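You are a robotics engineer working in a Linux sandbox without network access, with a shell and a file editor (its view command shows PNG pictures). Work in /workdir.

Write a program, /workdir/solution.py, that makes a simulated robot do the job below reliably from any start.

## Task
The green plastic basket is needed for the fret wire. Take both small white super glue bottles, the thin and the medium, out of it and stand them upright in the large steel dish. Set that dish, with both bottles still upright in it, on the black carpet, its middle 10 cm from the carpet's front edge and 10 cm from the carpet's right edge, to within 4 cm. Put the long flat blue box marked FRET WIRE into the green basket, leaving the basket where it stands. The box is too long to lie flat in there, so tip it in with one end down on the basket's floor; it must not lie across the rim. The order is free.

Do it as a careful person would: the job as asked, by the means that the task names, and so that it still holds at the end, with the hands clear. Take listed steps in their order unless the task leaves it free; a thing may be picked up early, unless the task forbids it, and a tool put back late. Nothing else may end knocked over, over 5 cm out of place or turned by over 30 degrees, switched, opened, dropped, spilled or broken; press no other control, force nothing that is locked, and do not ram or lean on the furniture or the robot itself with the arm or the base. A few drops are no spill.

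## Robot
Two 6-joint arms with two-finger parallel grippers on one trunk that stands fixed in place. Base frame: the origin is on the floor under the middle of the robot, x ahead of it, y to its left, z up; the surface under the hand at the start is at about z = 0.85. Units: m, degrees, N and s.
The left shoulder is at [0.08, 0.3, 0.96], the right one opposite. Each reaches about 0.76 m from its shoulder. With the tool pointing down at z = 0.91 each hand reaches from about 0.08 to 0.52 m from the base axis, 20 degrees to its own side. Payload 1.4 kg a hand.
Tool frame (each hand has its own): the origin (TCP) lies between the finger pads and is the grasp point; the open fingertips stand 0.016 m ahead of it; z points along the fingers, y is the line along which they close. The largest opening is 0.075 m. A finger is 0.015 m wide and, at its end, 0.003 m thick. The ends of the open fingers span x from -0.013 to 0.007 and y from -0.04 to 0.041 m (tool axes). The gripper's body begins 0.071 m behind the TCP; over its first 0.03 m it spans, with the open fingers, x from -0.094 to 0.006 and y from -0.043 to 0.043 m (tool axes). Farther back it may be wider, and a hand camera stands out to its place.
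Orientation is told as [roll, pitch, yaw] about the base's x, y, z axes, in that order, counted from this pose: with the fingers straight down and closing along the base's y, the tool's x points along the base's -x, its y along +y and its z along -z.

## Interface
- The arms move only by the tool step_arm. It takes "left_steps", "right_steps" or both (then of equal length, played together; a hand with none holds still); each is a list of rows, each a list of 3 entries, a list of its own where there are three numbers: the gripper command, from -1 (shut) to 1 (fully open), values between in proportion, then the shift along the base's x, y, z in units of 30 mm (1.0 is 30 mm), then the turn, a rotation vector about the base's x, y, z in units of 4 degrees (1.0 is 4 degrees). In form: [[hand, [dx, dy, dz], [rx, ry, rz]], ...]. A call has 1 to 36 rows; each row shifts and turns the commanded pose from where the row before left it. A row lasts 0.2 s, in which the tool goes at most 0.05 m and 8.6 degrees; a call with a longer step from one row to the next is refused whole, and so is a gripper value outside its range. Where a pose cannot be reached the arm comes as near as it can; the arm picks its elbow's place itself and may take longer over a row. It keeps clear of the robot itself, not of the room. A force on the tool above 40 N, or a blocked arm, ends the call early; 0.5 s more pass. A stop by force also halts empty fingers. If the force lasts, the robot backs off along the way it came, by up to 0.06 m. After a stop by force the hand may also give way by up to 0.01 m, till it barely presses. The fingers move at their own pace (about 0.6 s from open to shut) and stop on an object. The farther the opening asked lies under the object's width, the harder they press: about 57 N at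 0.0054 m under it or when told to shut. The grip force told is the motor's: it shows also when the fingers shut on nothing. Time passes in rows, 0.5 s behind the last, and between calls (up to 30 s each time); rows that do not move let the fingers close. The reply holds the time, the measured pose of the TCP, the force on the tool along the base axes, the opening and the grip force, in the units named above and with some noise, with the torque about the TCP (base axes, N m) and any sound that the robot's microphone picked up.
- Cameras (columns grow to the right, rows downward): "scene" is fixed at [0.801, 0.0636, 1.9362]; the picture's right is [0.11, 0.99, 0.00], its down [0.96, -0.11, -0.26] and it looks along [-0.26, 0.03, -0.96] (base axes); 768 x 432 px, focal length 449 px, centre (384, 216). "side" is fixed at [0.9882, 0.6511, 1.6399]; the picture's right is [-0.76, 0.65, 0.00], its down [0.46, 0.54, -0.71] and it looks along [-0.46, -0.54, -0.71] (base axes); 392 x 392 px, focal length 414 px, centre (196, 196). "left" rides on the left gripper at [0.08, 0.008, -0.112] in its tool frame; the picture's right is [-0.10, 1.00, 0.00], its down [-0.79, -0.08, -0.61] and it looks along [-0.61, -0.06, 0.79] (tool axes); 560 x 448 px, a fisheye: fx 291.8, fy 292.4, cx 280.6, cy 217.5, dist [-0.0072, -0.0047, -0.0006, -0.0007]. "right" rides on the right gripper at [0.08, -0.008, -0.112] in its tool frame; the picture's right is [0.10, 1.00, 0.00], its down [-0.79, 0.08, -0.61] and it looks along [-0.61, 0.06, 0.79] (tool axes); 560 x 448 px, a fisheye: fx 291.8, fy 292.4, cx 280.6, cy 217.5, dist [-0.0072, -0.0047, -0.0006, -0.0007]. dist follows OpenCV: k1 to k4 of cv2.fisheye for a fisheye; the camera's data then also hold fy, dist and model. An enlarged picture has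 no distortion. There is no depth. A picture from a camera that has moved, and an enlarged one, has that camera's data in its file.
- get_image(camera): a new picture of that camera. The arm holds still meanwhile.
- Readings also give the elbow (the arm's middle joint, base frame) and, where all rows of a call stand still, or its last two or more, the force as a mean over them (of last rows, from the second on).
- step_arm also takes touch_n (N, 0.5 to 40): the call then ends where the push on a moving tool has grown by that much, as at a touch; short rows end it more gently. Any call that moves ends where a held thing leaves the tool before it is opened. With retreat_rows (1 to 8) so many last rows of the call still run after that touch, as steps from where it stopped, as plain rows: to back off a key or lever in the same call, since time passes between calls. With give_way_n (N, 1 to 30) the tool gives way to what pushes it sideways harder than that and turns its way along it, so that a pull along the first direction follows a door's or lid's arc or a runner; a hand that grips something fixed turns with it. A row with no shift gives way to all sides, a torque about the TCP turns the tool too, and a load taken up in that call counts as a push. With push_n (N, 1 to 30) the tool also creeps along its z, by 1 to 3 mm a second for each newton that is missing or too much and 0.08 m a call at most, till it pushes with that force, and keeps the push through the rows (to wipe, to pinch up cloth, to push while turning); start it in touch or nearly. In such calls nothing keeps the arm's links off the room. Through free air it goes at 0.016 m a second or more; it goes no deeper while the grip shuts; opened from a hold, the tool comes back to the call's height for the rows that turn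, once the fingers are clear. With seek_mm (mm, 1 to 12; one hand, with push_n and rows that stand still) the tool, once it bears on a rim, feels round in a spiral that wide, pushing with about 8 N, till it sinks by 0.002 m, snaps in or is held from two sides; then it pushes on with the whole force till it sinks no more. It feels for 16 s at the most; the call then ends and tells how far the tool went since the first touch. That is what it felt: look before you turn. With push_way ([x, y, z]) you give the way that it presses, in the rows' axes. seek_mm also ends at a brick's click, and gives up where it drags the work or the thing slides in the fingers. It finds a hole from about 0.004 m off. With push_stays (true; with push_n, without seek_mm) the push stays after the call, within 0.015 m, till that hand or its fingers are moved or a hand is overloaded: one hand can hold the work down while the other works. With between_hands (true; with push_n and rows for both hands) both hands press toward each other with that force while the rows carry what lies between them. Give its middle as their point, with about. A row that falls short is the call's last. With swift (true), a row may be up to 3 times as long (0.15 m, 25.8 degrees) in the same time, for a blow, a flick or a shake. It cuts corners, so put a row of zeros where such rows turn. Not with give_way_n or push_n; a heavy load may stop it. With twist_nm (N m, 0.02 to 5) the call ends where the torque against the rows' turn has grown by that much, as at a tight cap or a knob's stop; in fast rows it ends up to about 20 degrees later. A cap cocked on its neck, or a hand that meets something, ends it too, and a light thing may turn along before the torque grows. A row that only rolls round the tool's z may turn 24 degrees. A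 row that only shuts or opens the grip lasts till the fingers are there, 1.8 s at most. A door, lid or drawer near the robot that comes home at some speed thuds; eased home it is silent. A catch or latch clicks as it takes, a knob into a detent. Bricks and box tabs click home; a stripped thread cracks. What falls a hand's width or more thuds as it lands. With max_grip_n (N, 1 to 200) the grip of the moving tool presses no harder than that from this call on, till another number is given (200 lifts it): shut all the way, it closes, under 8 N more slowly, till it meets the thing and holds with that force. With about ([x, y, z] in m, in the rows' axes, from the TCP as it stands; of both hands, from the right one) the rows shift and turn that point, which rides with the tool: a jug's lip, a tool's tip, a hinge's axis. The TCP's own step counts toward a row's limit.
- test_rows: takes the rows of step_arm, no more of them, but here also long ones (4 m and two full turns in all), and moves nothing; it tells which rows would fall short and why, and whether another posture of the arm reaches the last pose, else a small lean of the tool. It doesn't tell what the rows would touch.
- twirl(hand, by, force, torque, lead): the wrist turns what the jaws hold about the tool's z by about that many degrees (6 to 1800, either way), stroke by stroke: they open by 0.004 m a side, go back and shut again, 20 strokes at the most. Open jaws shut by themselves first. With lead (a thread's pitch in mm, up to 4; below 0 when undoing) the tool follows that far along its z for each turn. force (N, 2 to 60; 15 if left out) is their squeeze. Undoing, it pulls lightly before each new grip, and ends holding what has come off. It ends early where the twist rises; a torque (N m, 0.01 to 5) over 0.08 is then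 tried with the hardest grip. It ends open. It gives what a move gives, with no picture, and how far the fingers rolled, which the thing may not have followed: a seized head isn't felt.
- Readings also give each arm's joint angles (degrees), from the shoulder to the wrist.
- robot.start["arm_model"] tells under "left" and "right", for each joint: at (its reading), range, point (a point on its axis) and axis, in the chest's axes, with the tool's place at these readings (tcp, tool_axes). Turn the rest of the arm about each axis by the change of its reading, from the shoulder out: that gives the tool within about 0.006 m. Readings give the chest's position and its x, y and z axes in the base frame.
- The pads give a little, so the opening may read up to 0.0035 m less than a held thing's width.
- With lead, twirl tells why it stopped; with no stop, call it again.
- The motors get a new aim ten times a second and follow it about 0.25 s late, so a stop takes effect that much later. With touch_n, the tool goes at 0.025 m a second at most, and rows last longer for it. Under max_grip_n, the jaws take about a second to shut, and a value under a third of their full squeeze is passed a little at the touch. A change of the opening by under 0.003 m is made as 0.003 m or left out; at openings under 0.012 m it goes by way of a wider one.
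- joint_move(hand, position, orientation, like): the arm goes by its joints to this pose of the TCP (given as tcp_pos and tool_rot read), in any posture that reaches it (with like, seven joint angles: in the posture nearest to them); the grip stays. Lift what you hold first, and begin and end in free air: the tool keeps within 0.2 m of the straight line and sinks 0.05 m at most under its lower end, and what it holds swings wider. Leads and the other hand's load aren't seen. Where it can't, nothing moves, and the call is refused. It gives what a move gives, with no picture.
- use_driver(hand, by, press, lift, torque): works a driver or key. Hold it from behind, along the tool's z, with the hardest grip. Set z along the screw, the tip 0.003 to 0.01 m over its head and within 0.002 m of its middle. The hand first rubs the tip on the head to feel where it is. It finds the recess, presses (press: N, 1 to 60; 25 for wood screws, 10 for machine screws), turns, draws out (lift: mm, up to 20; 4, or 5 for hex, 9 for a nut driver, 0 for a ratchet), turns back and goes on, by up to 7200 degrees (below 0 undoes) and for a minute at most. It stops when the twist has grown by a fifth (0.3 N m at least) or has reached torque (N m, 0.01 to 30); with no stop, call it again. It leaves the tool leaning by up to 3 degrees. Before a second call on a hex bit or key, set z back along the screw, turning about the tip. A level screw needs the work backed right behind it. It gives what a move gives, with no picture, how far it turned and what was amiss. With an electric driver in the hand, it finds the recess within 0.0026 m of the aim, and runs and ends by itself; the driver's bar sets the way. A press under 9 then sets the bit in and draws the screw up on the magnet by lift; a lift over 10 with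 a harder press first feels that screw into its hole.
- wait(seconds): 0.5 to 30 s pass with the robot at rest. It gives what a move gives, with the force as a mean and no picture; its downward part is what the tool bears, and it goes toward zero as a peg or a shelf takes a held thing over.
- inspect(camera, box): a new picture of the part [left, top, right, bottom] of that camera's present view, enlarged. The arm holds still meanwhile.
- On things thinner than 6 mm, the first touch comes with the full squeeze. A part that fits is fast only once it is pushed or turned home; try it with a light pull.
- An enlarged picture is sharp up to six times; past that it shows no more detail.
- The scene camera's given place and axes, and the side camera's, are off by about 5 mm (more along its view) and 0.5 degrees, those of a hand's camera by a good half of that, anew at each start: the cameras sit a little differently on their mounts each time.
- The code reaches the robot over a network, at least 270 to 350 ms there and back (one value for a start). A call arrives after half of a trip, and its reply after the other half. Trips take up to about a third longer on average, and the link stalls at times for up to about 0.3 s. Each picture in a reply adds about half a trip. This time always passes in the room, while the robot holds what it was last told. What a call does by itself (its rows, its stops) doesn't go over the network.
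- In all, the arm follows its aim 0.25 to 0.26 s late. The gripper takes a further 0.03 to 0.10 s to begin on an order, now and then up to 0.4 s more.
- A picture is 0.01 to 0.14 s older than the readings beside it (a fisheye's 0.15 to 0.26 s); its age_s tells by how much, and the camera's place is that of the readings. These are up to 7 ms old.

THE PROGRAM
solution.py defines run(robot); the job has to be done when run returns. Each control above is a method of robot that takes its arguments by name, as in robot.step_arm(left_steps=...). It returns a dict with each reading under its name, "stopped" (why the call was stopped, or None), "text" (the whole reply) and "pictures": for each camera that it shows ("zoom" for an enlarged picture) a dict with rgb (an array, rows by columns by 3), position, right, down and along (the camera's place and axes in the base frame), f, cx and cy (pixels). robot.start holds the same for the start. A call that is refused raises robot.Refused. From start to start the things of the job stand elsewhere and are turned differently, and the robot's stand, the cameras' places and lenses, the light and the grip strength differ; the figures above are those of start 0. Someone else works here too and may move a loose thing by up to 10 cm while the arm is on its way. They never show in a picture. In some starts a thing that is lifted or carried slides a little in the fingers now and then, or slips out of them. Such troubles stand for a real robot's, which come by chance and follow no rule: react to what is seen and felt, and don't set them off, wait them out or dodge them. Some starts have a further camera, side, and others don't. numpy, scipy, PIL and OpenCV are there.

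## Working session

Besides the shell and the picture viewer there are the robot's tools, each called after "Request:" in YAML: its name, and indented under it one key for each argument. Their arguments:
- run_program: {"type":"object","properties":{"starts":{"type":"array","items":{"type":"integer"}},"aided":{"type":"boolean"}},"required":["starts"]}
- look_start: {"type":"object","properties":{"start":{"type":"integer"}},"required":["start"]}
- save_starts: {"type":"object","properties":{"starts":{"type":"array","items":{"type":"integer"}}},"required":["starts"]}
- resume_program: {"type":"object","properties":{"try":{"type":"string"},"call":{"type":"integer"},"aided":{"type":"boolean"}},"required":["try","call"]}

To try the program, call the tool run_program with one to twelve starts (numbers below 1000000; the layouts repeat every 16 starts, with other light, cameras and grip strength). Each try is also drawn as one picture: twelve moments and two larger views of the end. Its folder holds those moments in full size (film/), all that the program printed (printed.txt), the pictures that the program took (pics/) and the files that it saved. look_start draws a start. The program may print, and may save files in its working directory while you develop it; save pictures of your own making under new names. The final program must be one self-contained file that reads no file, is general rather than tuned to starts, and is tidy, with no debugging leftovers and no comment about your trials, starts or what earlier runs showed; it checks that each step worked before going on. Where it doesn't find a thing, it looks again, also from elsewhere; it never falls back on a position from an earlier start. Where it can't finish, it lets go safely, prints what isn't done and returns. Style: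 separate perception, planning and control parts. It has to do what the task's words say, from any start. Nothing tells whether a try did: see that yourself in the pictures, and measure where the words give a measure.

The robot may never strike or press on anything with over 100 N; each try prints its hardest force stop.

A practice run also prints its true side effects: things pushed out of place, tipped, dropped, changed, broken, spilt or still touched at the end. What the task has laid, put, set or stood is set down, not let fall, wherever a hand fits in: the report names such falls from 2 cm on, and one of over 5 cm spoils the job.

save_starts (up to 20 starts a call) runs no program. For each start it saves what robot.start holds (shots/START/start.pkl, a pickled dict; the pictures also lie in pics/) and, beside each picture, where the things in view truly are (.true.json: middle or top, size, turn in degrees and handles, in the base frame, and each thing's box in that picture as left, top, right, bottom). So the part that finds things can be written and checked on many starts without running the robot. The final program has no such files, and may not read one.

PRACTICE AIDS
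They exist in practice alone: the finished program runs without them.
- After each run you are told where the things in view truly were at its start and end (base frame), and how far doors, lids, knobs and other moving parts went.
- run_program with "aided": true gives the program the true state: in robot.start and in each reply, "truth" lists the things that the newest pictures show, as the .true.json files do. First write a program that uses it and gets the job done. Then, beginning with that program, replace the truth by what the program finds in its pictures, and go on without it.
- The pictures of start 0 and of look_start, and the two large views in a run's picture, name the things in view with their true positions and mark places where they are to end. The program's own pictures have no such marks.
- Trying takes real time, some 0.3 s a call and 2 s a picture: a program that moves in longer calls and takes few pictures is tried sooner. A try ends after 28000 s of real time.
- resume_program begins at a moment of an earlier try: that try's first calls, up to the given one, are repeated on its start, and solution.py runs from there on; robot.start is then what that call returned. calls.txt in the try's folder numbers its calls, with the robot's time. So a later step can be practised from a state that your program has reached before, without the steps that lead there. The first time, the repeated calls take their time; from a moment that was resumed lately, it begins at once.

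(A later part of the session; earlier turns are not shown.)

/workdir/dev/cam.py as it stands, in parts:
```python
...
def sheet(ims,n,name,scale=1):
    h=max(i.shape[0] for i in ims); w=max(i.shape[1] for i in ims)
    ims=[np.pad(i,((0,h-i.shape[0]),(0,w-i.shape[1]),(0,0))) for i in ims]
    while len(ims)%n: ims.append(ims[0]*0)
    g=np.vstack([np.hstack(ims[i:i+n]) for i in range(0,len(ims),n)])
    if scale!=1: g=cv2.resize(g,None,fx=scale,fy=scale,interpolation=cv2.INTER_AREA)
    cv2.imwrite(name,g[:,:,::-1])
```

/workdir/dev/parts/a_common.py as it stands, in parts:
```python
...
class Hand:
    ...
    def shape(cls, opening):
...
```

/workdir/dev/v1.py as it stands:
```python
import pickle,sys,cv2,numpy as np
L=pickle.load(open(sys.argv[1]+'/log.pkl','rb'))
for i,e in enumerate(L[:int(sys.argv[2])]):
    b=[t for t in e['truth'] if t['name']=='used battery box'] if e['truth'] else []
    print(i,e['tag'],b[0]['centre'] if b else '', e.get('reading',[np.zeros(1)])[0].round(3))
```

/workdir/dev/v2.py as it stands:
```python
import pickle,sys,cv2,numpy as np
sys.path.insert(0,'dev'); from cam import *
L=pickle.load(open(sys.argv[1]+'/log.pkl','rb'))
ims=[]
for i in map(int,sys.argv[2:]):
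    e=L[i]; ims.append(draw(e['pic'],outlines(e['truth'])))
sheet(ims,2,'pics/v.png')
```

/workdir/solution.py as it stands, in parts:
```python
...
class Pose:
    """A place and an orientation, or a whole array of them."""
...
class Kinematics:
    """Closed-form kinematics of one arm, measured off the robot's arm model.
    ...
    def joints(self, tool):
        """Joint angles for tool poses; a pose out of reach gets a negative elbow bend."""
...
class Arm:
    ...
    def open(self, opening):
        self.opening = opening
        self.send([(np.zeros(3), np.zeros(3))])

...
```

Request:
run_program:
  starts: [16,17,18,20,23,29]
  aided: true

```text
start 16: the program ran to its end; ended at 347 s after 197 calls; force stops 0; side effects: none; picture: runs/007_start16/film.png
truly, at the start (base frame, m): thin super glue bottle middle [0.502, 0.14, 0.883], turned -90.0 degrees; parts dish top [0.523, -0.156, 0.864], turned 4.0 degrees; medium super glue bottle middle [0.502, 0.08, 0.883], turned -90.0 degrees; steel parts dish middle [0.523, -0.156, 0.871], turned 4.0 degrees; black bench carpet top [0.79, 0.3, 0.856], turned -90.0 degrees; fret wire box middle [0.486, 0.401, 0.857], turned 96.0 degrees; used battery box middle [0.502, 0.11, 0.885], turned -90.0 degrees; glue nozzle cap middle [0.502, 0.14, 0.94], turned -90.0 degrees; glue nozzle cap middle [0.502, 0.08, 0.938], turned -90.0 degrees
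truly, at the end (base frame, m): thin super glue bottle middle [0.713, 0.2, 0.899], turned -54.0 degrees; parts dish top [0.722, 0.174, 0.87], turned 6.0 degrees; medium super glue bottle middle [0.731, 0.151, 0.899], turned 6.0 degrees; steel parts dish middle [0.722, 0.174, 0.877], turned 6.0 degrees; black bench carpet top [0.79, 0.3, 0.856], turned -90.0 degrees; fret wire box middle [0.502, 0.099, 0.899], turned 0.0 degrees; used battery box middle [0.502, 0.11, 0.885], turned -90.0 degrees
truly, parts that move: multimeter dial turns from 0 (shut) to 180 (open) degrees: 0 at the start, 0 to 0 on the way, 0 at the end
 held up 0.0048
   lower 0.006 held up 0.0087
True
down thin s [0.443, -0.052, 0.893] y-60.0 t0 0.864 | medium [0.455, -0.104, 0.893] y0.0 t2 0.864
survey 3 thin s [0.443, -0.052, 0.893] y-60.0 t0 0.864 | medium [0.456, -0.103, 0.893] y0.0 t0 0.864 | steel  [0.453, -0.078, 0.871] y0.0 t0 0.85 | fret w [0.486, 0.401, 0.857] y96.0 t0 0.85 | used b [0.502, 0.11, 0.885] y-90.0 t0 0.85
PLAN left merit -1.81 tilt 40.0 [-55.  33.  78.  30.   7. -24.] -> [0.72  0.182 0.856] [-11.  56.  35.  54. -20. -59.] top 0.878
width 0.0043 err [-0.0008 -0.0019  0.001 ] [-0.3  0.3  0. ]
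shut thin s [0.445, -0.054, 0.895] y-62.0 t1 0.865 | medium [0.456, -0.105, 0.893] y-2.0 t1 0.864 | steel  [0.454, -0.08, 0.872] y-2.0 t1 0.849 | glue n [0.455, -0.106, 0.949] y-2.0 t1 0.922 | glue n [0.444, -0.054, 0.951] y-62.0 t1 0.924
lifted thin s [0.443, -0.051, 0.914] y-62.0 t2 0.884 | medium [0.453, -0.102, 0.912] y-2.0 t2 0.882 | steel  [0.451, -0.077, 0.891] y-2.0 t2 0.867 | glue n [0.454, -0.104, 0.967] y-2.0 t2 0.94 | glue n [0.443, -0.053, 0.97] y-62.0 t2 0.943
   yaw -160.0 err [-0.0032  0.0009 -0.006 ] [ 0.5  0.9 -0.3]
there thin s [0.71, 0.206, 0.919] y-62.0 t0 0.89 | medium [0.721, 0.154, 0.918] y-2.0 t0 0.889 | steel  [0.719, 0.179, 0.897] y-1.0 t0 0.875 | glue n [0.722, 0.154, 0.974] y-2.0 t0 0.947 | glue n [0.71, 0.205, 0.975] y-62.0 t0 0.949
   yaw -160.0 err [0.0003 0.0015 0.0001] [-0.1 -0.1  0.1]
   lower 0.002 held up 0.0027
   lower 0.006 held up 0.0065
   lower 0.01 held up 0.0101
True
down steel  [0.719, 0.179, 0.884] y-1.0 t1 0.862
survey 4 thin s [0.713, 0.2, 0.899] y-54.0 t0 0.87 | medium [0.731, 0.151, 0.899] y6.0 t0 0.87 | steel  [0.722, 0.174, 0.877] y6.0 t0 0.856 | fret w [0.486, 0.401, 0.857] y96.0 t0 0.85 | used b [0.502, 0.11, 0.885] y-90.0 t0 0.85
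PLAN left merit -0.59 tilt 15.0 [13. 39. 63. 63. -2. -7.] -> [0.502 0.086 0.901] [-15.  39.  58.  66. -48. -68.] 
   lower 0.002 held up 0.0035
   lower 0.006 held up 0.0046
   lower 0.01 held up 0.0081
True
width 0.049
lifted fret w [0.486, 0.403, 0.898] y95.0 t0 0.89
   lower 0.002 held up 0.0035
   lower 0.006 held up 0.0059
   lower 0.01 held up 0.008
True
down fret w [0.502, 0.092, 0.904] y0.0 t33 0.854 | used b [0.502, 0.11, 0.885] y-90.0 t0 0.85
survey 5 thin s [0.713, 0.2, 0.899] y-54.0 t0 0.87 | medium [0.731, 0.151, 0.899] y6.0 t0 0.87 | steel  [0.722, 0.174, 0.877] y6.0 t0 0.856 | fret w [0.502, 0.099, 0.899] y0.0 t29 0.854 | used b [0.502, 0.11, 0.885] y-90.0 t0 0.85
dish off goal 0.010000000000000009

start 17: the program ran to its end; ended at 388 s after 225 calls; force stops 0; side effects: battery box was pushed out of place; picture: runs/007_start17/film.png
truly, at the start (base frame, m): thin super glue bottle middle [0.502, -0.008, 0.883], turned -90.0 degrees; parts dish top [0.565, -0.23, 0.864], turned -26.0 degrees; medium super glue bottle middle [0.502, -0.068, 0.883], turned -90.0 degrees; steel parts dish middle [0.565, -0.23, 0.871], turned -26.0 degrees; black bench carpet top [0.79, 0.3, 0.856], turned -90.0 degrees; fret wire box middle [0.467, 0.331, 0.857], turned 121.0 degrees; used battery box middle [0.502, -0.038, 0.885], turned -90.0 degrees; glue nozzle cap middle [0.502, -0.068, 0.938], turned -90.0 degrees; glue nozzle cap middle [0.502, -0.008, 0.94], turned -90.0 degrees
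truly, at the end (base frame, m): thin super glue bottle middle [0.759, 0.196, 0.899], turned 170.0 degrees; parts dish top [0.735, 0.182, 0.87], turned -25.0 degrees; medium super glue bottle middle [0.73, 0.14, 0.899], turned -131.0 degrees; steel parts dish middle [0.735, 0.182, 0.877], turned -25.0 degrees; black bench carpet top [0.79, 0.3, 0.856], turned -90.0 degrees; fret wire box middle [0.54, -0.107, 0.908], turned 79.0 degrees; used battery box middle [0.519, -0.105, 0.885], turned -101.0 degrees
truly, parts that move: multimeter dial turns from 0 (shut) to 180 (open) degrees: 0 at the start, 0 to 0 on the way, 0 at the end
0.0274 err [-0.0049  0.     -0.0087]
   lower 0.002 held up 0.0107
True
down thin s [0.479, 0.15, 0.895] y165.0 t5 0.864 | medium [0.446, 0.098, 0.893] y-136.0 t0 0.864
survey 4 thin s [0.478, 0.148, 0.893] y165.0 t0 0.864 | medium [0.447, 0.092, 0.893] y-136.0 t0 0.864 | steel  [0.455, 0.134, 0.871] y-27.0 t0 0.85 | fret w [0.467, 0.331, 0.857] y121.0 t0 0.85 | used b [0.519, -0.105, 0.885] y-101.0 t0 0.85
PLAN left merit -1.30 tilt 44.0 [-25.   2. 120.  23.  28.  63.] -> [0.73  0.18  0.856] [-8. 56. 37. 46. 17. 49.] top 0.878
width 0.0053 err [ 0.     -0.0018 -0.0017] [-0.3  0.  -0.7]
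shut thin s [0.481, 0.152, 0.894] y172.0 t1 0.864 | medium [0.454, 0.094, 0.894] y-129.0 t1 0.865 | steel  [0.457, 0.136, 0.872] y-23.0 t1 0.849 | glue n [0.481, 0.153, 0.95] y172.0 t1 0.923 | glue n [0.454, 0.095, 0.95] y-129.0 t1 0.923
lifted thin s [0.477, 0.156, 0.916] y173.0 t1 0.887 | medium [0.451, 0.098, 0.917] y-129.0 t1 0.887 | steel  [0.453, 0.141, 0.895] y-23.0 t1 0.871 | glue n [0.479, 0.156, 0.973] y173.0 t1 0.946 | glue n [0.452, 0.098, 0.972] y-129.0 t1 0.945
   yaw 130.0 err [-0.0029  0.0004 -0.0031] [ 0.4  0.9 -0.3]
there thin s [0.755, 0.198, 0.915] y173.0 t2 0.885 | medium [0.729, 0.14, 0.916] y-128.0 t2 0.887 | steel  [0.731, 0.182, 0.894] y-23.0 t2 0.869 | glue n [0.757, 0.198, 0.971] y173.0 t2 0.944 | glue n [0.73, 0.14, 0.972] y-128.0 t2 0.945
   yaw 130.0 err [ 0.0011 -0.0003 -0.0009] [-0.1  0.2 -0. ]
   lower 0.002 held up 0.005
   lower 0.006 held up 0.0083
True
down steel  [0.733, 0.182, 0.878] y-23.0 t1 0.855
survey 5 thin s [0.759, 0.196, 0.899] y170.0 t0 0.87 | medium [0.73, 0.14, 0.899] y-131.0 t0 0.87 | steel  [0.735, 0.182, 0.877] y-25.0 t0 0.856 | fret w [0.467, 0.331, 0.857] y121.0 t0 0.85 | used b [0.519, -0.105, 0.885] y-101.0 t0 0.85
PLAN left merit -0.83 tilt 15.0 [ 4. 30. 78. 59.  7. 26.] -> [ 0.549 -0.111  0.911] [-47.  48.  53.  24.  31.  20.] 
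   lower 0.002 held up 0.0025
   lower 0.006 held up 0.0051
   lower 0.01 held up 0.0087
True
width 0.0488
lifted fret w [0.467, 0.328, 0.896] y122.0 t0 0.889
   lower 0.002 held up 0.0064
   lower 0.006 held up 0.0111
True
down fret w [0.546, -0.108, 0.917] y80.0 t46 0.854 | used b [0.519, -0.105, 0.885] y-101.0 t0 0.85
survey 6 thin s [0.759, 0.196, 0.899] y170.0 t0 0.87 | medium [0.73, 0.14, 0.899] y-131.0 t0 0.87 | steel  [0.735, 0.182, 0.877] y-25.0 t0 0.856 | fret w [0.54, -0.107, 0.908] y79.0 t38 0.854 | used b [0.519, -0.105, 0.885] y-101.0 t0 0.85
dish off goal 0.005385164807134509

start 18: the program ran to its end; ended at 289 s after 154 calls; force stops 0; side effects: none; picture: runs/007_start18/film.png
truly, at the start (base frame, m): thin super glue bottle middle [0.502, 0.019, 0.883], turned -90.0 degrees; parts dish top [0.521, -0.212, 0.864], turned 84.0 degrees; medium super glue bottle middle [0.502, -0.041, 0.883], turned -90.0 degrees; steel parts dish middle [0.521, -0.212, 0.871], turned 84.0 degrees; black bench carpet top [0.79, 0.25, 0.856], turned -90.0 degrees; fret wire box middle [0.428, 0.27, 0.857], turned 156.0 degrees; used battery box middle [0.502, -0.011, 0.885], turned -90.0 degrees; glue nozzle cap middle [0.502, -0.041, 0.938], turned -90.0 degrees; glue nozzle cap middle [0.502, 0.019, 0.94], turned -90.0 degrees
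truly, at the end (base frame, m): thin super glue bottle middle [0.71, 0.118, 0.899], turned 131.0 degrees; parts dish top [0.73, 0.129, 0.87], turned 80.0 degrees; medium super glue bottle middle [0.759, 0.118, 0.899], turned 154.0 degrees; steel parts dish middle [0.73, 0.129, 0.877], turned 80.0 degrees; black bench carpet top [0.79, 0.25, 0.856], turned -90.0 degrees; fret wire box middle [0.523, -0.017, 0.908], turned 88.0 degrees; used battery box middle [0.503, -0.015, 0.885], turned -92.0 degrees
truly, parts that move: multimeter dial turns from 0 (shut) to 180 (open) degrees: 0 at the start, 0 to 0 on the way, 0 at the end
0.018 held up 0.0061
   lower 0.022 held up 0.0093
True
down thin s [0.503, -0.223, 0.894] y137.0 t4 0.863 | medium [0.554, -0.22, 0.893] y163.0 t0 0.864
survey 2 thin s [0.503, -0.225, 0.893] y137.0 t0 0.864 | medium [0.554, -0.22, 0.893] y163.0 t0 0.864 | steel  [0.521, -0.212, 0.871] y84.0 t0 0.85 | fret w [0.428, 0.27, 0.857] y156.0 t0 0.85 | used b [0.502, -0.015, 0.885] y-92.0 t0 0.85
PLAN left merit -2.80 tilt 53.0 [-50.  55.  44.  37.  34.  56.] -> [0.73  0.13  0.856] [-7. 59. 37. 31.  1. 26.] top 0.918
width 0.0045 err [ 0.0013 -0.0015 -0.0006] [-0.3 -0.  -0.3]
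shut thin s [0.497, -0.224, 0.894] y132.0 t1 0.864 | medium [0.547, -0.224, 0.894] y155.0 t1 0.865 | steel  [0.517, -0.213, 0.872] y80.0 t1 0.849 | glue n [0.496, -0.224, 0.95] y132.0 t1 0.923 | glue n [0.545, -0.223, 0.95] y155.0 t1 0.923
lifted thin s [0.491, -0.215, 0.899] y131.0 t5 0.868 | medium [0.54, -0.215, 0.899] y154.0 t5 0.868 | steel  [0.511, -0.202, 0.878] y79.0 t5 0.849 | glue n [0.492, -0.22, 0.956] y131.0 t5 0.928 | glue n [0.541, -0.22, 0.954] y154.0 t5 0.926
   yaw 100.0 err [-0.004   0.0076 -0.0137] [ 2.9  1.7 -0.2]
there thin s [0.706, 0.117, 0.919] y132.0 t2 0.889 | medium [0.755, 0.118, 0.918] y155.0 t2 0.888 | steel  [0.726, 0.13, 0.897] y80.0 t2 0.872 | glue n [0.706, 0.115, 0.975] y132.0 t2 0.948 | glue n [0.756, 0.116, 0.974] y155.0 t2 0.947
   yaw 100.0 err [0.0001 0.0006 0.0016] [-0.4  0.1  0.2]
   lower 0.002 held up 0.0058
   lower 0.006 held up 0.0079
True
down steel  [0.729, 0.129, 0.878] y80.0 t1 0.854
survey 3 thin s [0.71, 0.118, 0.899] y131.0 t0 0.87 | medium [0.759, 0.118, 0.899] y154.0 t0 0.87 | steel  [0.73, 0.129, 0.877] y80.0 t0 0.856 | fret w [0.428, 0.27, 0.857] y156.0 t0 0.85 | used b [0.502, -0.015, 0.885] y-92.0 t0 0.85
PLAN left merit -0.62 tilt 5.0 [-0. 27. 83. 69.  5. 66.] -> [ 0.532 -0.016  0.911] [-41.  37.  65.  35.  29.  27.] 
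   lower 0.002 held up 0.0023
   lower 0.006 held up 0.0042
   lower 0.01 held up 0.0079
True
width 0.049
lifted fret w [0.429, 0.27, 0.898] y155.0 t0 0.891
   lower 0.002 held up 0.0005
   lower 0.006 held up 0.0041
   lower 0.01 held up 0.0072
True
down fret w [0.527, -0.018, 0.915] y89.0 t43 0.854 | used b [0.503, -0.015, 0.885] y-92.0 t0 0.85
survey 4 thin s [0.71, 0.118, 0.899] y131.0 t0 0.87 | medium [0.759, 0.118, 0.899] y154.0 t0 0.87 | steel  [0.73, 0.129, 0.877] y80.0 t0 0.856 | fret w [0.523, -0.017, 0.908] y88.0 t38 0.854 | used b [0.503, -0.015, 0.885] y-92.0 t0 0.85
dish off goal 0.0010000000000000009

start 20: the program ran to its end; ended at 392 s after 216 calls; force stops 0; side effects: none; picture: runs/007_start20/film.png
truly, at the start (base frame, m): thin super glue bottle middle [0.452, 0.117, 0.883], turned -90.0 degrees; parts dish top [0.488, -0.188, 0.864], turned -38.0 degrees; medium super glue bottle middle [0.452, 0.057, 0.883], turned -90.0 degrees; steel parts dish middle [0.488, -0.188, 0.871], turned -38.0 degrees; black bench carpet top [0.74, 0.35, 0.856], turned -90.0 degrees; fret wire box middle [0.459, 0.398, 0.857], turned 169.0 degrees; used battery box middle [0.452, 0.087, 0.885], turned -90.0 degrees; glue nozzle cap middle [0.452, 0.117, 0.94], turned -90.0 degrees; glue nozzle cap middle [0.452, 0.057, 0.938], turned -90.0 degrees
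truly, at the end (base frame, m): thin super glue bottle middle [0.678, 0.253, 0.899], turned -50.0 degrees; parts dish top [0.675, 0.217, 0.87], turned -46.0 degrees; medium super glue bottle middle [0.672, 0.196, 0.899], turned -37.0 degrees; steel parts dish middle [0.675, 0.217, 0.877], turned -46.0 degrees; black bench carpet top [0.74, 0.35, 0.856], turned -90.0 degrees; fret wire box middle [0.453, 0.076, 0.899], turned 0.0 degrees; used battery box middle [0.452, 0.087, 0.885], turned -90.0 degrees
truly, parts that move: multimeter dial turns from 0 (shut) to 180 (open) degrees: 0 at the start, 0 to 0 on the way, 0 at the end
p 0.0098
True
down thin s [0.418, -0.066, 0.893] y-46.0 t0 0.864 | medium [0.415, -0.124, 0.893] y-31.0 t2 0.864
survey 4 thin s [0.418, -0.066, 0.893] y-46.0 t0 0.864 | medium [0.415, -0.123, 0.893] y-31.0 t0 0.864 | steel  [0.421, -0.102, 0.871] y-41.0 t0 0.85 | fret w [0.459, 0.398, 0.857] y169.0 t0 0.85 | used b [0.452, 0.087, 0.885] y-90.0 t0 0.85
PLAN left merit -1.02 tilt 25.0 [-58.  35.  70.  51.   4. -45.] -> [0.68  0.23  0.856] [ -5.  49.  43.  69. -17. -94.] top 0.878
width 0.0042 err [0.0027 0.0007 0.001 ] [-0.2 -0.7  0.2]
shut thin s [0.422, -0.069, 0.894] y-51.0 t1 0.864 | medium [0.414, -0.127, 0.893] y-37.0 t1 0.864 | steel  [0.423, -0.106, 0.871] y-46.0 t1 0.849 | glue n [0.421, -0.069, 0.95] y-51.0 t1 0.923 | glue n [0.413, -0.127, 0.949] y-37.0 t1 0.922
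lifted thin s [0.417, -0.069, 0.914] y-51.0 t1 0.884 | medium [0.409, -0.127, 0.913] y-37.0 t1 0.883 | steel  [0.417, -0.105, 0.891] y-46.0 t1 0.868 | glue n [0.418, -0.07, 0.97] y-51.0 t1 0.943 | glue n [0.41, -0.128, 0.968] y-37.0 t1 0.941
   yaw 170.0 err [-0.0005  0.002  -0.0042] [ 0.6  0.6 -0. ]
there thin s [0.675, 0.255, 0.922] y-51.0 t3 0.892 | medium [0.667, 0.197, 0.924] y-37.0 t3 0.895 | steel  [0.676, 0.217, 0.901] y-46.0 t3 0.876 | glue n [0.675, 0.257, 0.978] y-51.0 t3 0.951 | glue n [0.667, 0.199, 0.98] y-37.0 t3 0.953
   yaw 170.0 err [ 0.0003 -0.0006  0.0009] [-0.4 -0.2 -0.2]
   lower 0.002 held up 0.0025
   lower 0.006 held up 0.0046
   lower 0.01 held up 0.0081
True
down steel  [0.674, 0.218, 0.879] y-46.0 t3 0.853
survey 5 thin s [0.678, 0.253, 0.899] y-50.0 t0 0.87 | medium [0.672, 0.196, 0.899] y-37.0 t0 0.87 | steel  [0.675, 0.217, 0.877] y-46.0 t0 0.856 | fret w [0.459, 0.398, 0.857] y169.0 t0 0.85 | used b [0.452, 0.087, 0.885] y-90.0 t0 0.85
PLAN left merit -0.43 tilt 10.0 [17. 35. 69. 71.  9. 61.] -> [0.452 0.063 0.901] [-21.  29.  73.  59. -42. -61.] 
   lower 0.002 held up 0.0034
   lower 0.006 held up 0.0043
   lower 0.01 held up 0.0075
True
width 0.0495
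lifted fret w [0.46, 0.397, 0.896] y169.0 t0 0.888
   lower 0.002 held up 0.0037
   lower 0.006 held up 0.0047
   lower 0.01 held up 0.0075
True
down fret w [0.453, 0.065, 0.906] y-1.0 t35 0.854 | used b [0.452, 0.087, 0.885] y-90.0 t0 0.85
survey 6 thin s [0.678, 0.253, 0.899] y-50.0 t0 0.87 | medium [0.672, 0.196, 0.899] y-37.0 t0 0.87 | steel  [0.675, 0.217, 0.877] y-46.0 t0 0.856 | fret w [0.453, 0.076, 0.899] y0.0 t29 0.854 | used b [0.452, 0.087, 0.885] y-90.0 t0 0.85
dish off goal 0.013928388277184066

start 23: the program ran to its end; ended at 421 s after 254 calls; force stops 0; side effects: none; picture: runs/007_start23/film.png
truly, at the start (base frame, m): thin super glue bottle middle [0.452, 0.011, 0.883], turned -90.0 degrees; parts dish top [0.511, -0.243, 0.864], turned 2.0 degrees; medium super glue bottle middle [0.452, -0.049, 0.883], turned -90.0 degrees; steel parts dish middle [0.511, -0.243, 0.871], turned 2.0 degrees; black bench carpet top [0.74, 0.1, 0.856], turned -90.0 degrees; fret wire box middle [0.388, 0.135, 0.857], turned -94.0 degrees; used battery box middle [0.452, -0.019, 0.885], turned -90.0 degrees; glue nozzle cap middle [0.452, -0.049, 0.938], turned -90.0 degrees; glue nozzle cap middle [0.452, 0.011, 0.94], turned -90.0 degrees
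truly, at the end (base frame, m): thin super glue bottle middle [0.675, -0.042, 0.899], turned 173.0 degrees; parts dish top [0.683, -0.018, 0.87], turned -4.0 degrees; medium super glue bottle middle [0.716, -0.023, 0.899], turned 145.0 degrees; steel parts dish middle [0.683, -0.018, 0.877], turned -4.0 degrees; black bench carpet top [0.74, 0.1, 0.856], turned -90.0 degrees; fret wire box middle [0.422, 0.121, 0.857], turned -110.0 degrees; used battery box middle [0.452, -0.019, 0.885], turned -90.0 degrees; glue nozzle cap middle [0.675, -0.042, 0.956], turned 173.0 degrees; glue nozzle cap middle [0.716, -0.023, 0.954], turned 145.0 degrees
truly, parts that move: multimeter dial turns from 0 (shut) to 180 (open) degrees: 0 at the start, 0 to 0 on the way, 0 at the end
 | used b [0.452, -0.019, 0.885] y-90.0 t0 0.85
survey 6 thin s [0.675, -0.042, 0.899] y173.0 t0 0.87 | medium [0.716, -0.023, 0.899] y145.0 t0 0.87 | steel  [0.683, -0.018, 0.877] y-4.0 t0 0.856 | fret w [0.424, 0.119, 0.857] y-110.0 t0 0.85 | used b [0.452, -0.019, 0.885] y-90.0 t0 0.85
PLAN left merit -0.66 tilt 20.0 [-26.  28.  82.  51.   2.   6.] -> [ 0.452 -0.043  0.901] [-31.  34.  71.  39. -45. -44.] 
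   lower 0.002 held up 0.0016
   lower 0.006 held up 0.0054
   lower 0.01 held up 0.0089
True
width 0.049
lifted fret w [0.423, 0.12, 0.893] y-110.0 t1 0.885
SETBACK the left arm finds no clear way
setback thin s [0.675, -0.042, 0.899] y173.0 t0 0.87 | medium [0.716, -0.023, 0.899] y145.0 t0 0.87 | steel  [0.683, -0.018, 0.877] y-4.0 t0 0.856 | fret w [0.423, 0.12, 0.893] y-110.0 t1 0.885 | used b [0.452, -0.019, 0.885] y-90.0 t0 0.85
survey 7 thin s [0.675, -0.042, 0.899] y173.0 t0 0.87 | medium [0.716, -0.023, 0.899] y145.0 t0 0.87 | steel  [0.683, -0.018, 0.877] y-4.0 t0 0.856 | fret w [0.424, 0.12, 0.857] y-110.0 t0 0.85 | used b [0.452, -0.019, 0.885] y-90.0 t0 0.85
PLAN left merit -0.63 tilt 20.0 [-26.  28.  82.  51.   2.   6.] -> [ 0.452 -0.043  0.901] [-31.  34.  71.  39. -45. -44.] 
   lower 0.002 held up 0.0021
   lower 0.006 held up 0.0054
   lower 0.01 held up 0.0091
True
width 0.049
lifted fret w [0.423, 0.122, 0.895] y-110.0 t0 0.887
SETBACK the left arm finds no clear way
setback thin s [0.675, -0.042, 0.899] y173.0 t0 0.87 | medium [0.716, -0.023, 0.899] y145.0 t0 0.87 | steel  [0.683, -0.018, 0.877] y-4.0 t0 0.856 | fret w [0.424, 0.122, 0.895] y-110.0 t0 0.887 | used b [0.452, -0.019, 0.885] y-90.0 t0 0.85
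survey 8 thin s [0.675, -0.042, 0.899] y173.0 t0 0.87 | medium [0.716, -0.023, 0.899] y145.0 t0 0.87 | steel  [0.683, -0.018, 0.877] y-4.0 t0 0.856 | fret w [0.424, 0.122, 0.857] y-110.0 t0 0.85 | used b [0.452, -0.019, 0.885] y-90.0 t0 0.85
PLAN left merit -0.53 tilt 15.0 [-26.  32.  75.  59.   2.   6.] -> [ 0.452 -0.043  0.901] [-32.  36.  65.  46. -41. -46.] 
   lower 0.002 held up 0.0016
   lower 0.006 held up 0.0053
   lower 0.01 held up 0.0088
True
width 0.0492
lifted fret w [0.422, 0.122, 0.892] y-110.0 t1 0.884
SETBACK the left arm finds no clear way
setback thin s [0.675, -0.042, 0.899] y173.0 t0 0.87 | medium [0.716, -0.023, 0.899] y145.0 t0 0.87 | steel  [0.683, -0.018, 0.877] y-4.0 t0 0.856 | fret w [0.422, 0.121, 0.892] y-110.0 t1 0.884 | used b [0.452, -0.019, 0.885] y-90.0 t0 0.85
dish off goal 0.0036055512754640793

start 29: the program crashed; ended at 134 s after 68 calls; force stops 0; side effects: none; picture: runs/007_start29/film.png
truly, at the start (base frame, m): thin super glue bottle middle [0.502, 0.064, 0.883], turned -90.0 degrees; parts dish top [0.526, -0.225, 0.864], turned -166.0 degrees; medium super glue bottle middle [0.502, 0.004, 0.883], turned -90.0 degrees; steel parts dish middle [0.526, -0.225, 0.871], turned -166.0 degrees; black bench carpet top [0.79, 0.15, 0.856], turned -90.0 degrees; fret wire box middle [0.553, 0.217, 0.857], turned -140.0 degrees; used battery box middle [0.502, 0.034, 0.885], turned -90.0 degrees; glue nozzle cap middle [0.502, 0.064, 0.94], turned -90.0 degrees; glue nozzle cap middle [0.502, 0.004, 0.938], turned -90.0 degrees
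truly, at the end (base frame, m): thin super glue bottle middle [0.483, 0.075, 0.885], turned -92.0 degrees; parts dish top [0.451, 0.371, 0.864], turned -165.0 degrees; medium super glue bottle middle [0.502, 0.004, 0.883], turned -90.0 degrees; steel parts dish middle [0.451, 0.371, 0.871], turned -165.0 degrees; black bench carpet top [0.79, 0.15, 0.856], turned -90.0 degrees; fret wire box middle [0.553, 0.217, 0.857], turned -140.0 degrees; used battery box middle [0.501, 0.034, 0.885], turned -90.0 degrees; glue nozzle cap middle [0.456, 0.09, 0.933], turned -92.0 degrees; glue nozzle cap middle [0.502, 0.004, 0.938], turned -90.0 degrees
 the tool; the commanded pose is now the measured one
setback thin s [0.483, 0.075, 0.885] y-92.0 t33 0.85 | medium [0.502, 0.004, 0.883] y-90.0 t0 0.854 | steel  [0.451, 0.371, 0.871] y-165.0 t0 0.85 | fret w [0.553, 0.217, 0.857] y-140.0 t0 0.85 | used b [0.501, 0.034, 0.885] y-90.0 t0 0.85
Traceback (most recent call last):
  File "solution.py", line 940, in run
    if not job.step(): break
           ~~~~~~~~^^
  File "solution.py", line 928, in step
    s.move_bottle(next_bottle(s.kins,s.room,todo,s.dish),kf)
    ~~~~~~~~~~~~~^^^^^^^^^^^^^^^^^^^^^^^^^^^^^^^^^^^^^^^^^^^
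  File "solution.py", line 884, in move_bottle
    arm.glide(arm.tool.shifted(bottle_lift(s.room,bottle)*UP),speed=0.07); s.look(arm,'bottle lifted')
    ~~~~~~~~~^^^^^^^^^^^^^^^^^^^^^^^^^^^^^^^^^^^^^^^^^^^^^^^^^^^^^^^^^^^^
  File "solution.py", line 788, in glide
    self.trace(line(self.tool, *stops), speed)
    ~~~~~~~~~~^^^^^^^^^^^^^^^^^^^^^^^^^^^^^^^^
  File "solution.py", line 784, in trace
    self.follow(np.vstack([self.joints, self.joints_for(tools)[1:]]), speed)
    ~~~~~~~~~~~^^^^^^^^^^^^^^^^^^^^^^^^^^^^^^^^^^^^^^^^^^^^^^^^^^^^^^^^^^^^^
  File "solution.py", line 778, in follow
    self.send(steps[first:last])
    ~~~~~~~~~^^^^^^^^^^^^^^^^^^^
  File "solution.py", line 754, in send
    raise Setback(f"the {self.side} arm {reply['stopped']}")
<run_path>.Setback: the left arm stopped in row 7 (left hand): the held thing left the tool; the commanded pose is now the measured one

During handling of the above exception, another exception occurred:

Traceback (most recent call last):
  File "solution.py", line 945, in run
    job.look(a,'setback'); a.open(max(0.05,a.opening)); a.glide(a.tool.shifted(0.03*UP))
                                                        ~~~~~~~^^^^^^^^^^^^^^^^^^^^^^^^^
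  File "solution.py", line 788, in glide
    self.trace(line(self.tool, *stops), speed)
    ~~~~~~~~~~^^^^^^^^^^^^^^^^^^^^^^^^^^^^^^^^
  File "solution.py", line 784, in trace
    self.follow(np.vstack([self.joints, self.joints_for(tools)[1:]]), speed)
                                        ~~~~~~~~~~~~~~~^^^^^^^
  File "solution.py", line 744, in joints_for
    raise Setback(f"the {self.side} arm cannot reach the pose")
<run_path>.Setback: the left arm cannot reach the pose
```

```bash
cd /workdir; for s in 17 29; do echo == $s; grep -v "lower\|^True" runs/007_start$s/printed.txt | grep -v "^shut\|^lifted\|^there\|yaw" | sed -e 's/| fret w[^|]*|/|/' | cut -c1-230 | head -19; done; grep -h "^width 0.02\|SETBACK" runs/007_start*/printed.txt; python dev/v1.py runs/007_start17 60 | grep hand;  python dev/v1.py runs/007_start29 60 | tail -5
```

```text
== 17
survey 0 thin s [0.502, -0.008, 0.883] y-90.0 t0 0.854 | medium [0.502, -0.068, 0.883] y-90.0 t0 0.854 | steel  [0.565, -0.23, 0.871] y-26.0 t0 0.85 | used b [0.502, -0.038, 0.885] y-90.0 t0 0.85
PLAN right merit -4.55 tilt 25.0 [ 7. 22. 88. 50. 16. 93.] -> [0.45 0.15 0.85] [58. 49. 45. 61. -4. 45.] top 0.897
width 0.0033 err [0.0057 0.001  0.0049] [ 0.  -1.9  0.3]
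down steel  [0.454, 0.136, 0.874] y-27.0 t4 0.846
survey 1 thin s [0.504, -0.008, 0.883] y-91.0 t0 0.854 | medium [0.503, -0.068, 0.883] y-91.0 t0 0.854 | steel  [0.455, 0.134, 0.871] y-27.0 t0 0.85 | used b [0.504, -0.038, 0.885] y-91.0 t0 0.85
PLAN right merit -1.50 tilt 35.0 [22. 42. 54. 67. 31. 57.] -> [0.433 0.115 0.864] [49. 45. 48. 52. -5. -7.] 
width 0.0281 err [-0.001  -0.0015 -0.0007]
down thin s [0.507, -0.014, 0.883] y-95.0 t0 0.854 | medium [0.445, 0.102, 0.894] y-138.0 t3 0.865
survey 2 thin s [0.507, -0.014, 0.883] y-95.0 t0 0.854 | medium [0.445, 0.101, 0.893] y-138.0 t0 0.864 | steel  [0.455, 0.134, 0.871] y-27.0 t0 0.85 | used b [0.504, -0.045, 0.885] y-96.0 t0 0.85
PLAN right merit -0.97 tilt 60.0 [21. 38. 71. 34. 51. 46.] -> [0.47  0.159 0.864] [ 58.  56.  38.  43. -47. -39.] 
width 0.0274 err [-0.0061 -0.0031 -0.0205]
SETBACK the right arm finds no clear way
setback thin s [0.495, -0.018, 0.934] y-101.0 t13 0.902 | medium [0.445, 0.101, 0.893] y-138.0 t0 0.864 | steel  [0.455, 0.134, 0.871] y-27.0 t0 0.85 | used b [0.502, -0.048, 0.885] y-94.0 t0 0.85
survey 3 thin s [0.508, -0.073, 0.883] y-110.0 t0 0.854 | medium [0.445, 0.101, 0.893] y-138.0 t0 0.864 | steel  [0.455, 0.134, 0.871] y-27.0 t0 0.85 | used b [0.517, -0.104, 0.885] y-102.0 t0 0.85
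PLAN right merit -3.78 tilt 60.0 [13. 45. 57. 65. 59. 74.] -> [0.46  0.163 0.864] [ 58.  49.  53.  29. -40. -29.] 
width 0.0274 err [-0.0049  0.     -0.0087]
down thin s [0.479, 0.15, 0.895] y165.0 t5 0.864 | medium [0.446, 0.098, 0.893] y-136.0 t0 0.864
survey 4 thin s [0.478, 0.148, 0.893] y165.0 t0 0.864 | medium [0.447, 0.092, 0.893] y-136.0 t0 0.864 | steel  [0.455, 0.134, 0.871] y-27.0 t0 0.85 | used b [0.519, -0.105, 0.885] y-101.0 t0 0.85
PLAN left merit -1.30 tilt 44.0 [-25.   2. 120.  23.  28.  63.] -> [0.73  0.18  0.856] [-8. 56. 37. 46. 17. 49.] top 0.878
== 29
survey 0 thin s [0.502, 0.064, 0.883] y-90.0 t0 0.854 | medium [0.502, 0.004, 0.883] y-90.0 t0 0.854 | steel  [0.526, -0.225, 0.871] y-166.0 t0 0.85 | used b [0.502, 0.034, 0.885] y-90.0 t0 0.85
PLAN left merit -5.53 tilt 53.0 [-45.  58.  40.  30.  15.  37.] -> [0.45  0.375 0.85 ] [ 34.  22.  99.  26. -43. -20.] top 0.872
width 0.0035 err [ 0.0017 -0.0035  0.0047] [-0.7 -0.4 -0.6]
down steel  [0.451, 0.372, 0.873] y-165.0 t3 0.848
survey 1 thin s [0.502, 0.064, 0.883] y-90.0 t0 0.854 | medium [0.502, 0.004, 0.883] y-90.0 t0 0.854 | steel  [0.451, 0.371, 0.871] y-165.0 t0 0.85 | used b [0.502, 0.034, 0.885] y-90.0 t0 0.85
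PLAN left merit -1.22 tilt 30.0 [-24.  43.  50.  69. -25. -52.] -> [0.48  0.371 0.864] [10. 18. 88. 44.  0.  0.] 
width 0.0273 err [ 0.0002 -0.0004  0.0021]
SETBACK the left arm stopped in row 7 (left hand): the held thing left the tool; the commanded pose is now the measured one
setback thin s [0.483, 0.075, 0.885] y-92.0 t33 0.85 | medium [0.502, 0.004, 0.883] y-90.0 t0 0.854 | steel  [0.451, 0.371, 0.871] y-165.0 t0 0.85 | used b [0.501, 0.034, 0.885] y-90.0 t0 0.85
Traceback (most recent call last):
  File "solution.py", line 940, in run
    if not job.step(): break
           ~~~~~~~~^^
  File "solution.py", line 928, in step
    s.move_bottle(next_bottle(s.kins,s.room,todo,s.dish),kf)
    ~~~~~~~~~~~~~^^^^^^^^^^^^^^^^^^^^^^^^^^^^^^^^^^^^^^^^^^^
  File "solution.py", line 884, in move_bottle
    arm.glide(arm.tool.shifted(bottle_lift(s.room,bottle)*UP),speed=0.07); s.look(arm,'bottle lifted')
    ~~~~~~~~~^^^^^^^^^^^^^^^^^^^^^^^^^^^^^^^^^^^^^^^^^^^^^^^^^^^^^^^^^^^^
width 0.0273 err [-0.0017  0.0024 -0.002 ]
width 0.0279 err [-0.0011  0.0017 -0.0015]
width 0.0281 err [-0.001  -0.0015 -0.0007]
width 0.0274 err [-0.0061 -0.0031 -0.0205]
SETBACK the right arm finds no clear way
width 0.0274 err [-0.0049  0.     -0.0087]
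width 0.0282 err [-0.0009 -0.0026 -0.0001]
width 0.0275 err [-0.0016 -0.0005 -0.0038]
SETBACK moved
width 0.0273 err [-0.0005 -0.001  -0.0018]
width 0.0279 err [-0.0015  0.0007 -0.0039]
width 0.0278 err [-0.0008 -0.0005 -0.0024]
width 0.0274 err [-0.0014  0.0014 -0.0038]
SETBACK the left arm stopped in row 8 (left hand): the held thing left the tool; the commanded pose is now the measured one
SETBACK the left arm finds no clear way
SETBACK the left arm finds no clear way
SETBACK the left arm finds no clear way
SETBACK the left arm finds no clear way
SETBACK the left arm finds no clear way
width 0.0273 err [ 0.0002 -0.0004  0.0021]
SETBACK the left arm stopped in row 7 (left hand): the held thing left the tool; the commanded pose is now the measured one
4 hand dish pre [0.502, -0.038, 0.885] [ 0.478 -0.262  0.974]
5 hand dish pre2 [0.502, -0.038, 0.885] [ 0.486 -0.252  0.947]
6 hand dish at [0.502, -0.038, 0.885] [ 0.496 -0.242  0.886]
8 hand dish lifted [0.502, -0.038, 0.885] [ 0.49  -0.243  0.902]
10 hand dish there [0.504, -0.038, 0.885] [0.382 0.138 0.908]
18 hand bottle pre [0.504, -0.038, 0.885] [ 0.502 -0.084  0.984]
19 hand bottle pre2 [0.504, -0.038, 0.885] [ 0.503 -0.068  0.943]
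20 hand bottle lifted [0.504, -0.045, 0.885] [ 0.499 -0.075  0.982]
21 hand bottle hover [0.504, -0.045, 0.885] [0.419 0.102 0.979]
27 hand bottle pre [0.504, -0.045, 0.885] [ 0.506 -0.04   0.975]
28 hand bottle pre2 [0.504, -0.045, 0.885] [ 0.507 -0.015  0.941]
29 hand bottle lifted [0.502, -0.048, 0.885] [ 0.488 -0.024  0.932]
31 hand setback [0.502, -0.048, 0.885] [ 0.488 -0.024  0.932]
36 hand bottle pre [0.517, -0.104, 0.885] [ 0.508 -0.1    0.969]
37 hand bottle pre2 [0.517, -0.104, 0.885] [ 0.507 -0.074  0.94 ]
38 hand bottle lifted [0.519, -0.105, 0.885] [ 0.501 -0.074  0.965]
39 hand bottle hover [0.519, -0.105, 0.885] [0.432 0.157 0.973]
45 hand dish pre [0.519, -0.105, 0.885] [0.367 0.175 0.964]
46 hand dish pre2 [0.519, -0.105, 0.885] [0.386 0.181 0.939]
47 hand dish at [0.519, -0.105, 0.885] [0.409 0.188 0.883]
49 hand dish lifted [0.519, -0.105, 0.885] [0.407 0.188 0.91 ]
51 hand dish there [0.519, -0.105, 0.885] [0.686 0.233 0.912]
59 hand box pre [0.519, -0.105, 0.885] [0.455 0.319 0.948]
17 zoom 1 box [0.502, 0.034, 0.885] [0.]
18 hand bottle pre [0.502, 0.034, 0.885] [0.501 0.078 0.986]
19 hand bottle pre2 [0.502, 0.034, 0.885] [0.502 0.065 0.941]
20 scene setback [0.501, 0.034, 0.885] [0.]
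21 hand setback [0.501, 0.034, 0.885] [0.503 0.064 0.985]
```

```bash
cd /workdir; grep -B6 -A3 "held thing" runs/007_start23/printed.txt | cut -c1-250; python dev/v2.py runs/007_start17 27 28 29 37; python - <<'E'
import pickle,numpy as np,sys
sys.path.insert(0,'/workdir')
from solution import *
L=pickle.load(open('runs/007_start17/log.pkl','rb')); st=pickle.load(open('shots/1/start.pkl','rb'))
k=Kinematics(st['arm_model']['right'],np.array(st['chest position'])); print(np.degrees(k.limits).round().T)
for i in (27,28,29,36,37,38): 
    p=Pose(*L[i]['reading']); print(i,np.degrees(k.joints(p)).round(),L[i]['pic']['position'].round(3), np.degrees(np.arccos(-p.rot[2,2])).round())
E
```

```text
   lower 0.002 held up 0.0013
   lower 0.006 held up 0.0051
   lower 0.01 held up 0.0089
True
width 0.0495
lifted fret w [0.387, 0.136, 0.894] y-94.0 t0 0.887
SETBACK the left arm stopped in row 8 (left hand): the held thing left the tool; the commanded pose is now the measured one
setback thin s [0.675, -0.042, 0.899] y173.0 t0 0.87 | medium [0.716, -0.023, 0.899] y145.0 t0 0.87 | steel  [0.683, -0.018, 0.877] y-4.0 t0 0.856 | fret w [0.422, 0.115, 0.857] y-109.0 t0 0.85 | used b [0.452, -0.019, 0.885] y-90.0 t0 0.85
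survey 4 thin s [0.675, -0.042, 0.899] y173.0 t0 0.87 | medium [0.716, -0.023, 0.899] y145.0 t0 0.87 | steel  [0.683, -0.018, 0.877] y-4.0 t0 0.856 | fret w [0.422, 0.115, 0.857] y-109.0 t0 0.85 | used b [0.452, -0.019, 0.885] y-90.0 t0 0.85
PLAN left merit -0.87 tilt 25.0 [-27.  24.  88.  43.   4.   8.] -> [ 0.452 -0.043  0.901] [-29.  33.  76.  30. -49. -41.] 
[[-148.  -88.   12.  -74.  -88. -118.]
 [ 173.  118.  161.  102.   88.  118.]]
27 [18. 33. 63. 50. 53. 50.] [ 0.501 -0.176  0.96 ] 60.0
28 [20. 36. 66. 42. 51. 46.] [ 0.502 -0.152  0.927] 60.0
29 [20. 38. 62. 52. 51. 46.] [ 0.48  -0.162  0.927] 56.0
36 [10. 45. 41. 87. 59. 81.] [ 0.528 -0.235  0.956] 60.0
37 [13. 44. 50. 73. 59. 75.] [ 0.527 -0.208  0.925] 60.0
38 [13. 44. 44. 81. 59. 75.] [ 0.52  -0.21   0.952] 60.0
```

View /workdir/pics/v.png

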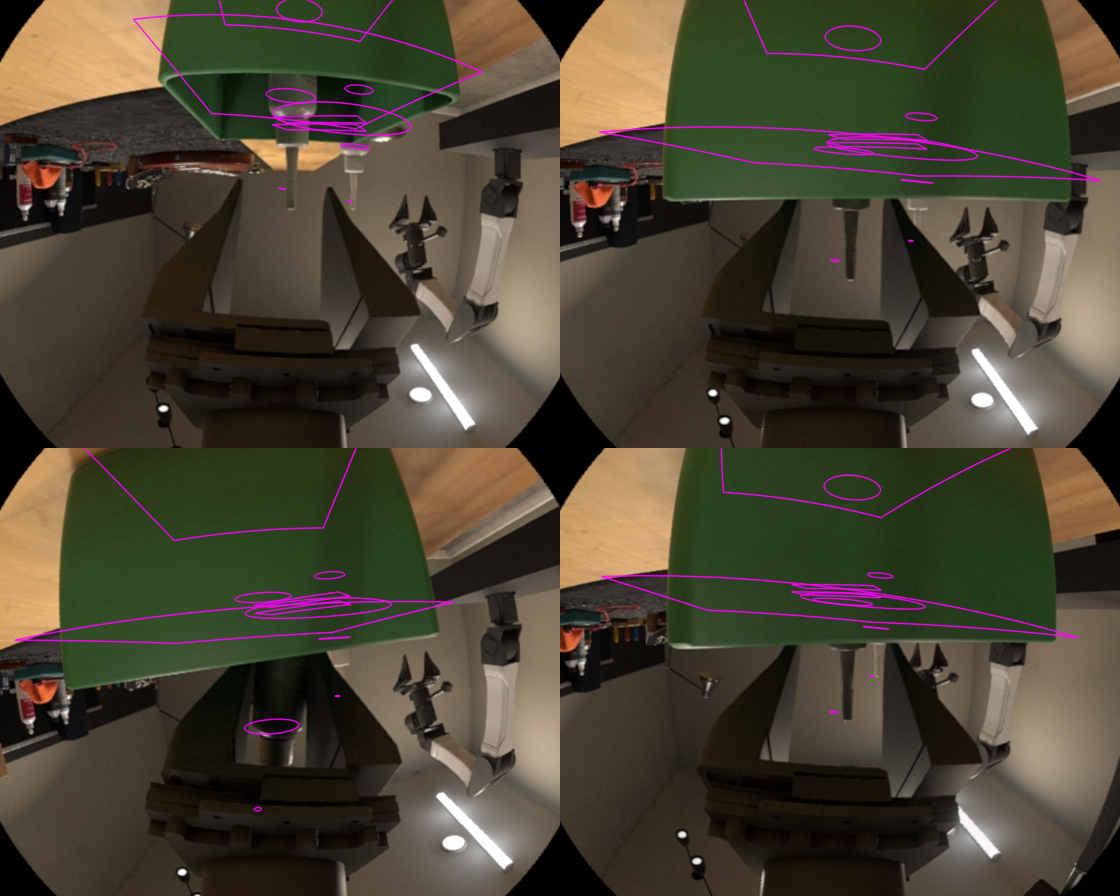

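```bash
cd /workdir; cat > dev/v3.py <<'E'
import pickle,sys,cv2,glob,numpy as np
sys.path.insert(0,'dev'); from cam import *
ims=[]
for d in sorted(glob.glob('runs/00[67]_*')):
    L=pickle.load(open(d+'/log.pkl','rb'))
    Z=[e for e in L if e['tag'].startswith('zoom') and e['tag'].endswith(sys.argv[1]) and 'held' not in e['tag']]
    for i in map(int,sys.argv[2:]):
        im=Z[i]['pic']['rgb']; h,w=im.shape[:2]; c=im[h//2-190:h//2+190,w//2-190:w//2+190]; ims.append(cv2.resize(c,(300,300),interpolation=cv2.INTER_AREA))
print(im.shape)
sheet(ims,5,'pics/v.png')
E
python dev/v3.py dish -1 -3 2>&1 | tail -1; sed -i 's/Z\[i\]/Z[max(i,-len(Z))]/' dev/v3.py;  python dev/v3.py dish -1 -3
```

```text
IndexError: list index out of range
(432, 768, 3)
```

View /workdir/pics/v.png

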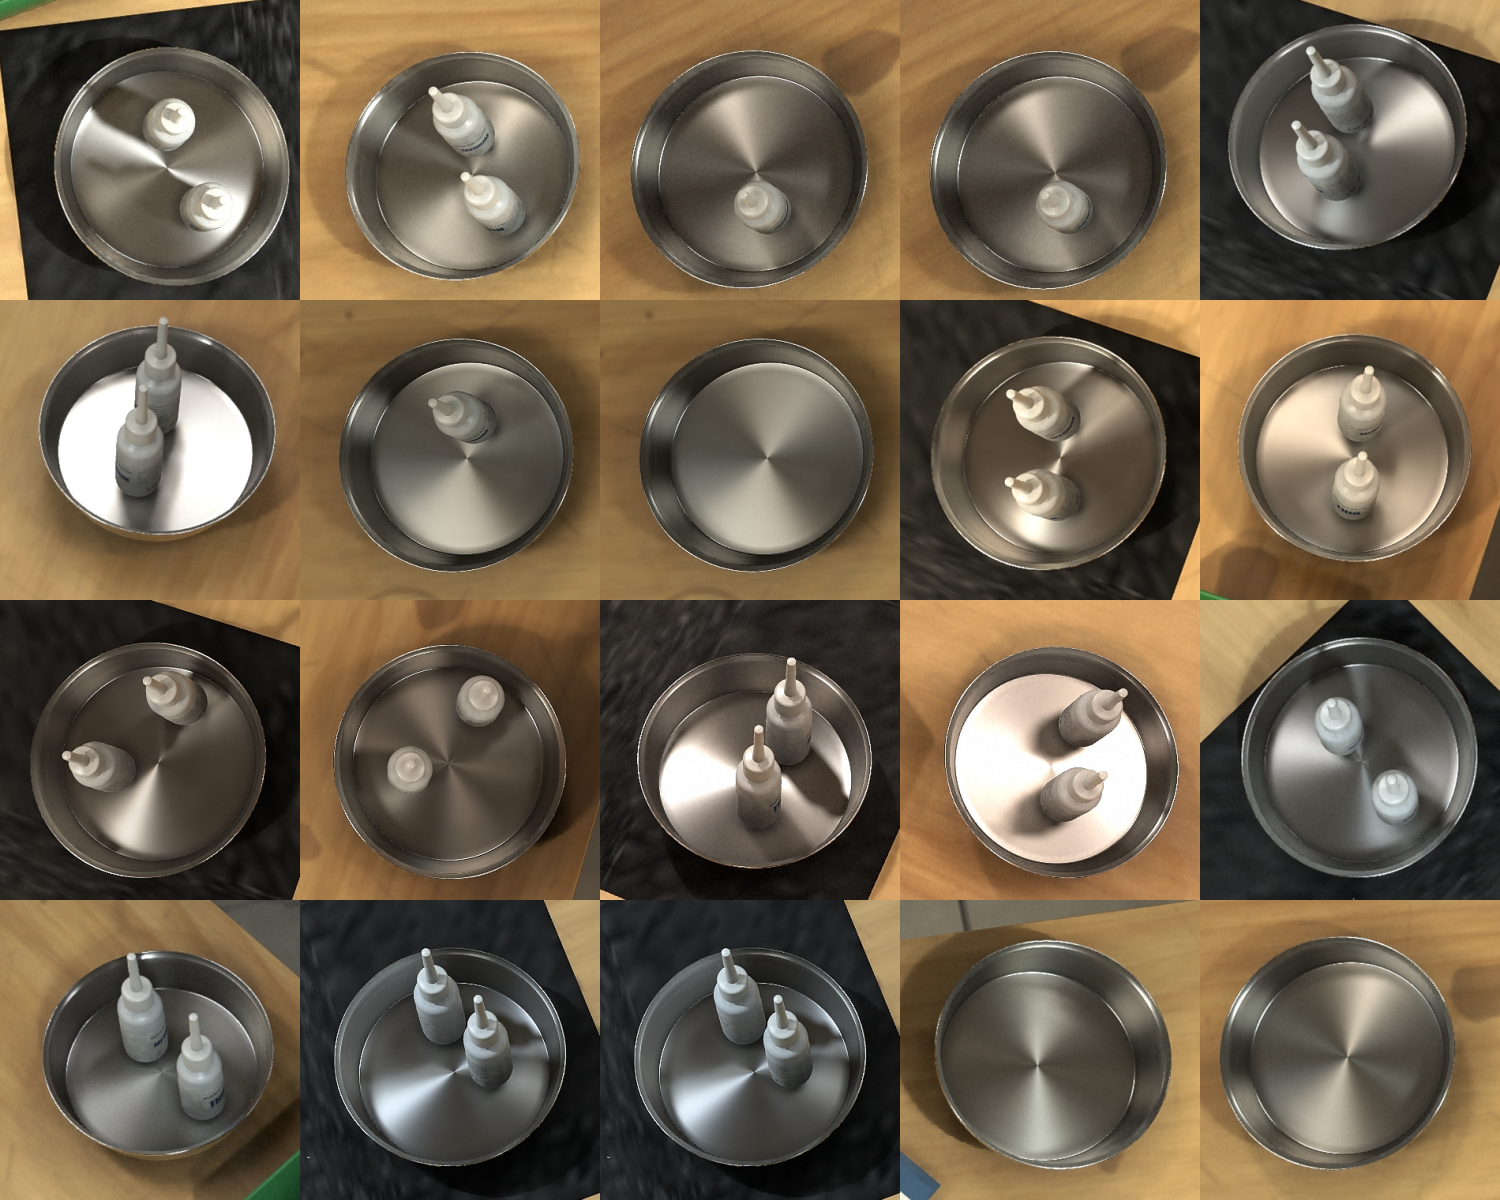

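```bash
cd /workdir; python dev/v3.py basket 0 -1
```

```text
(432, 768, 3)
```

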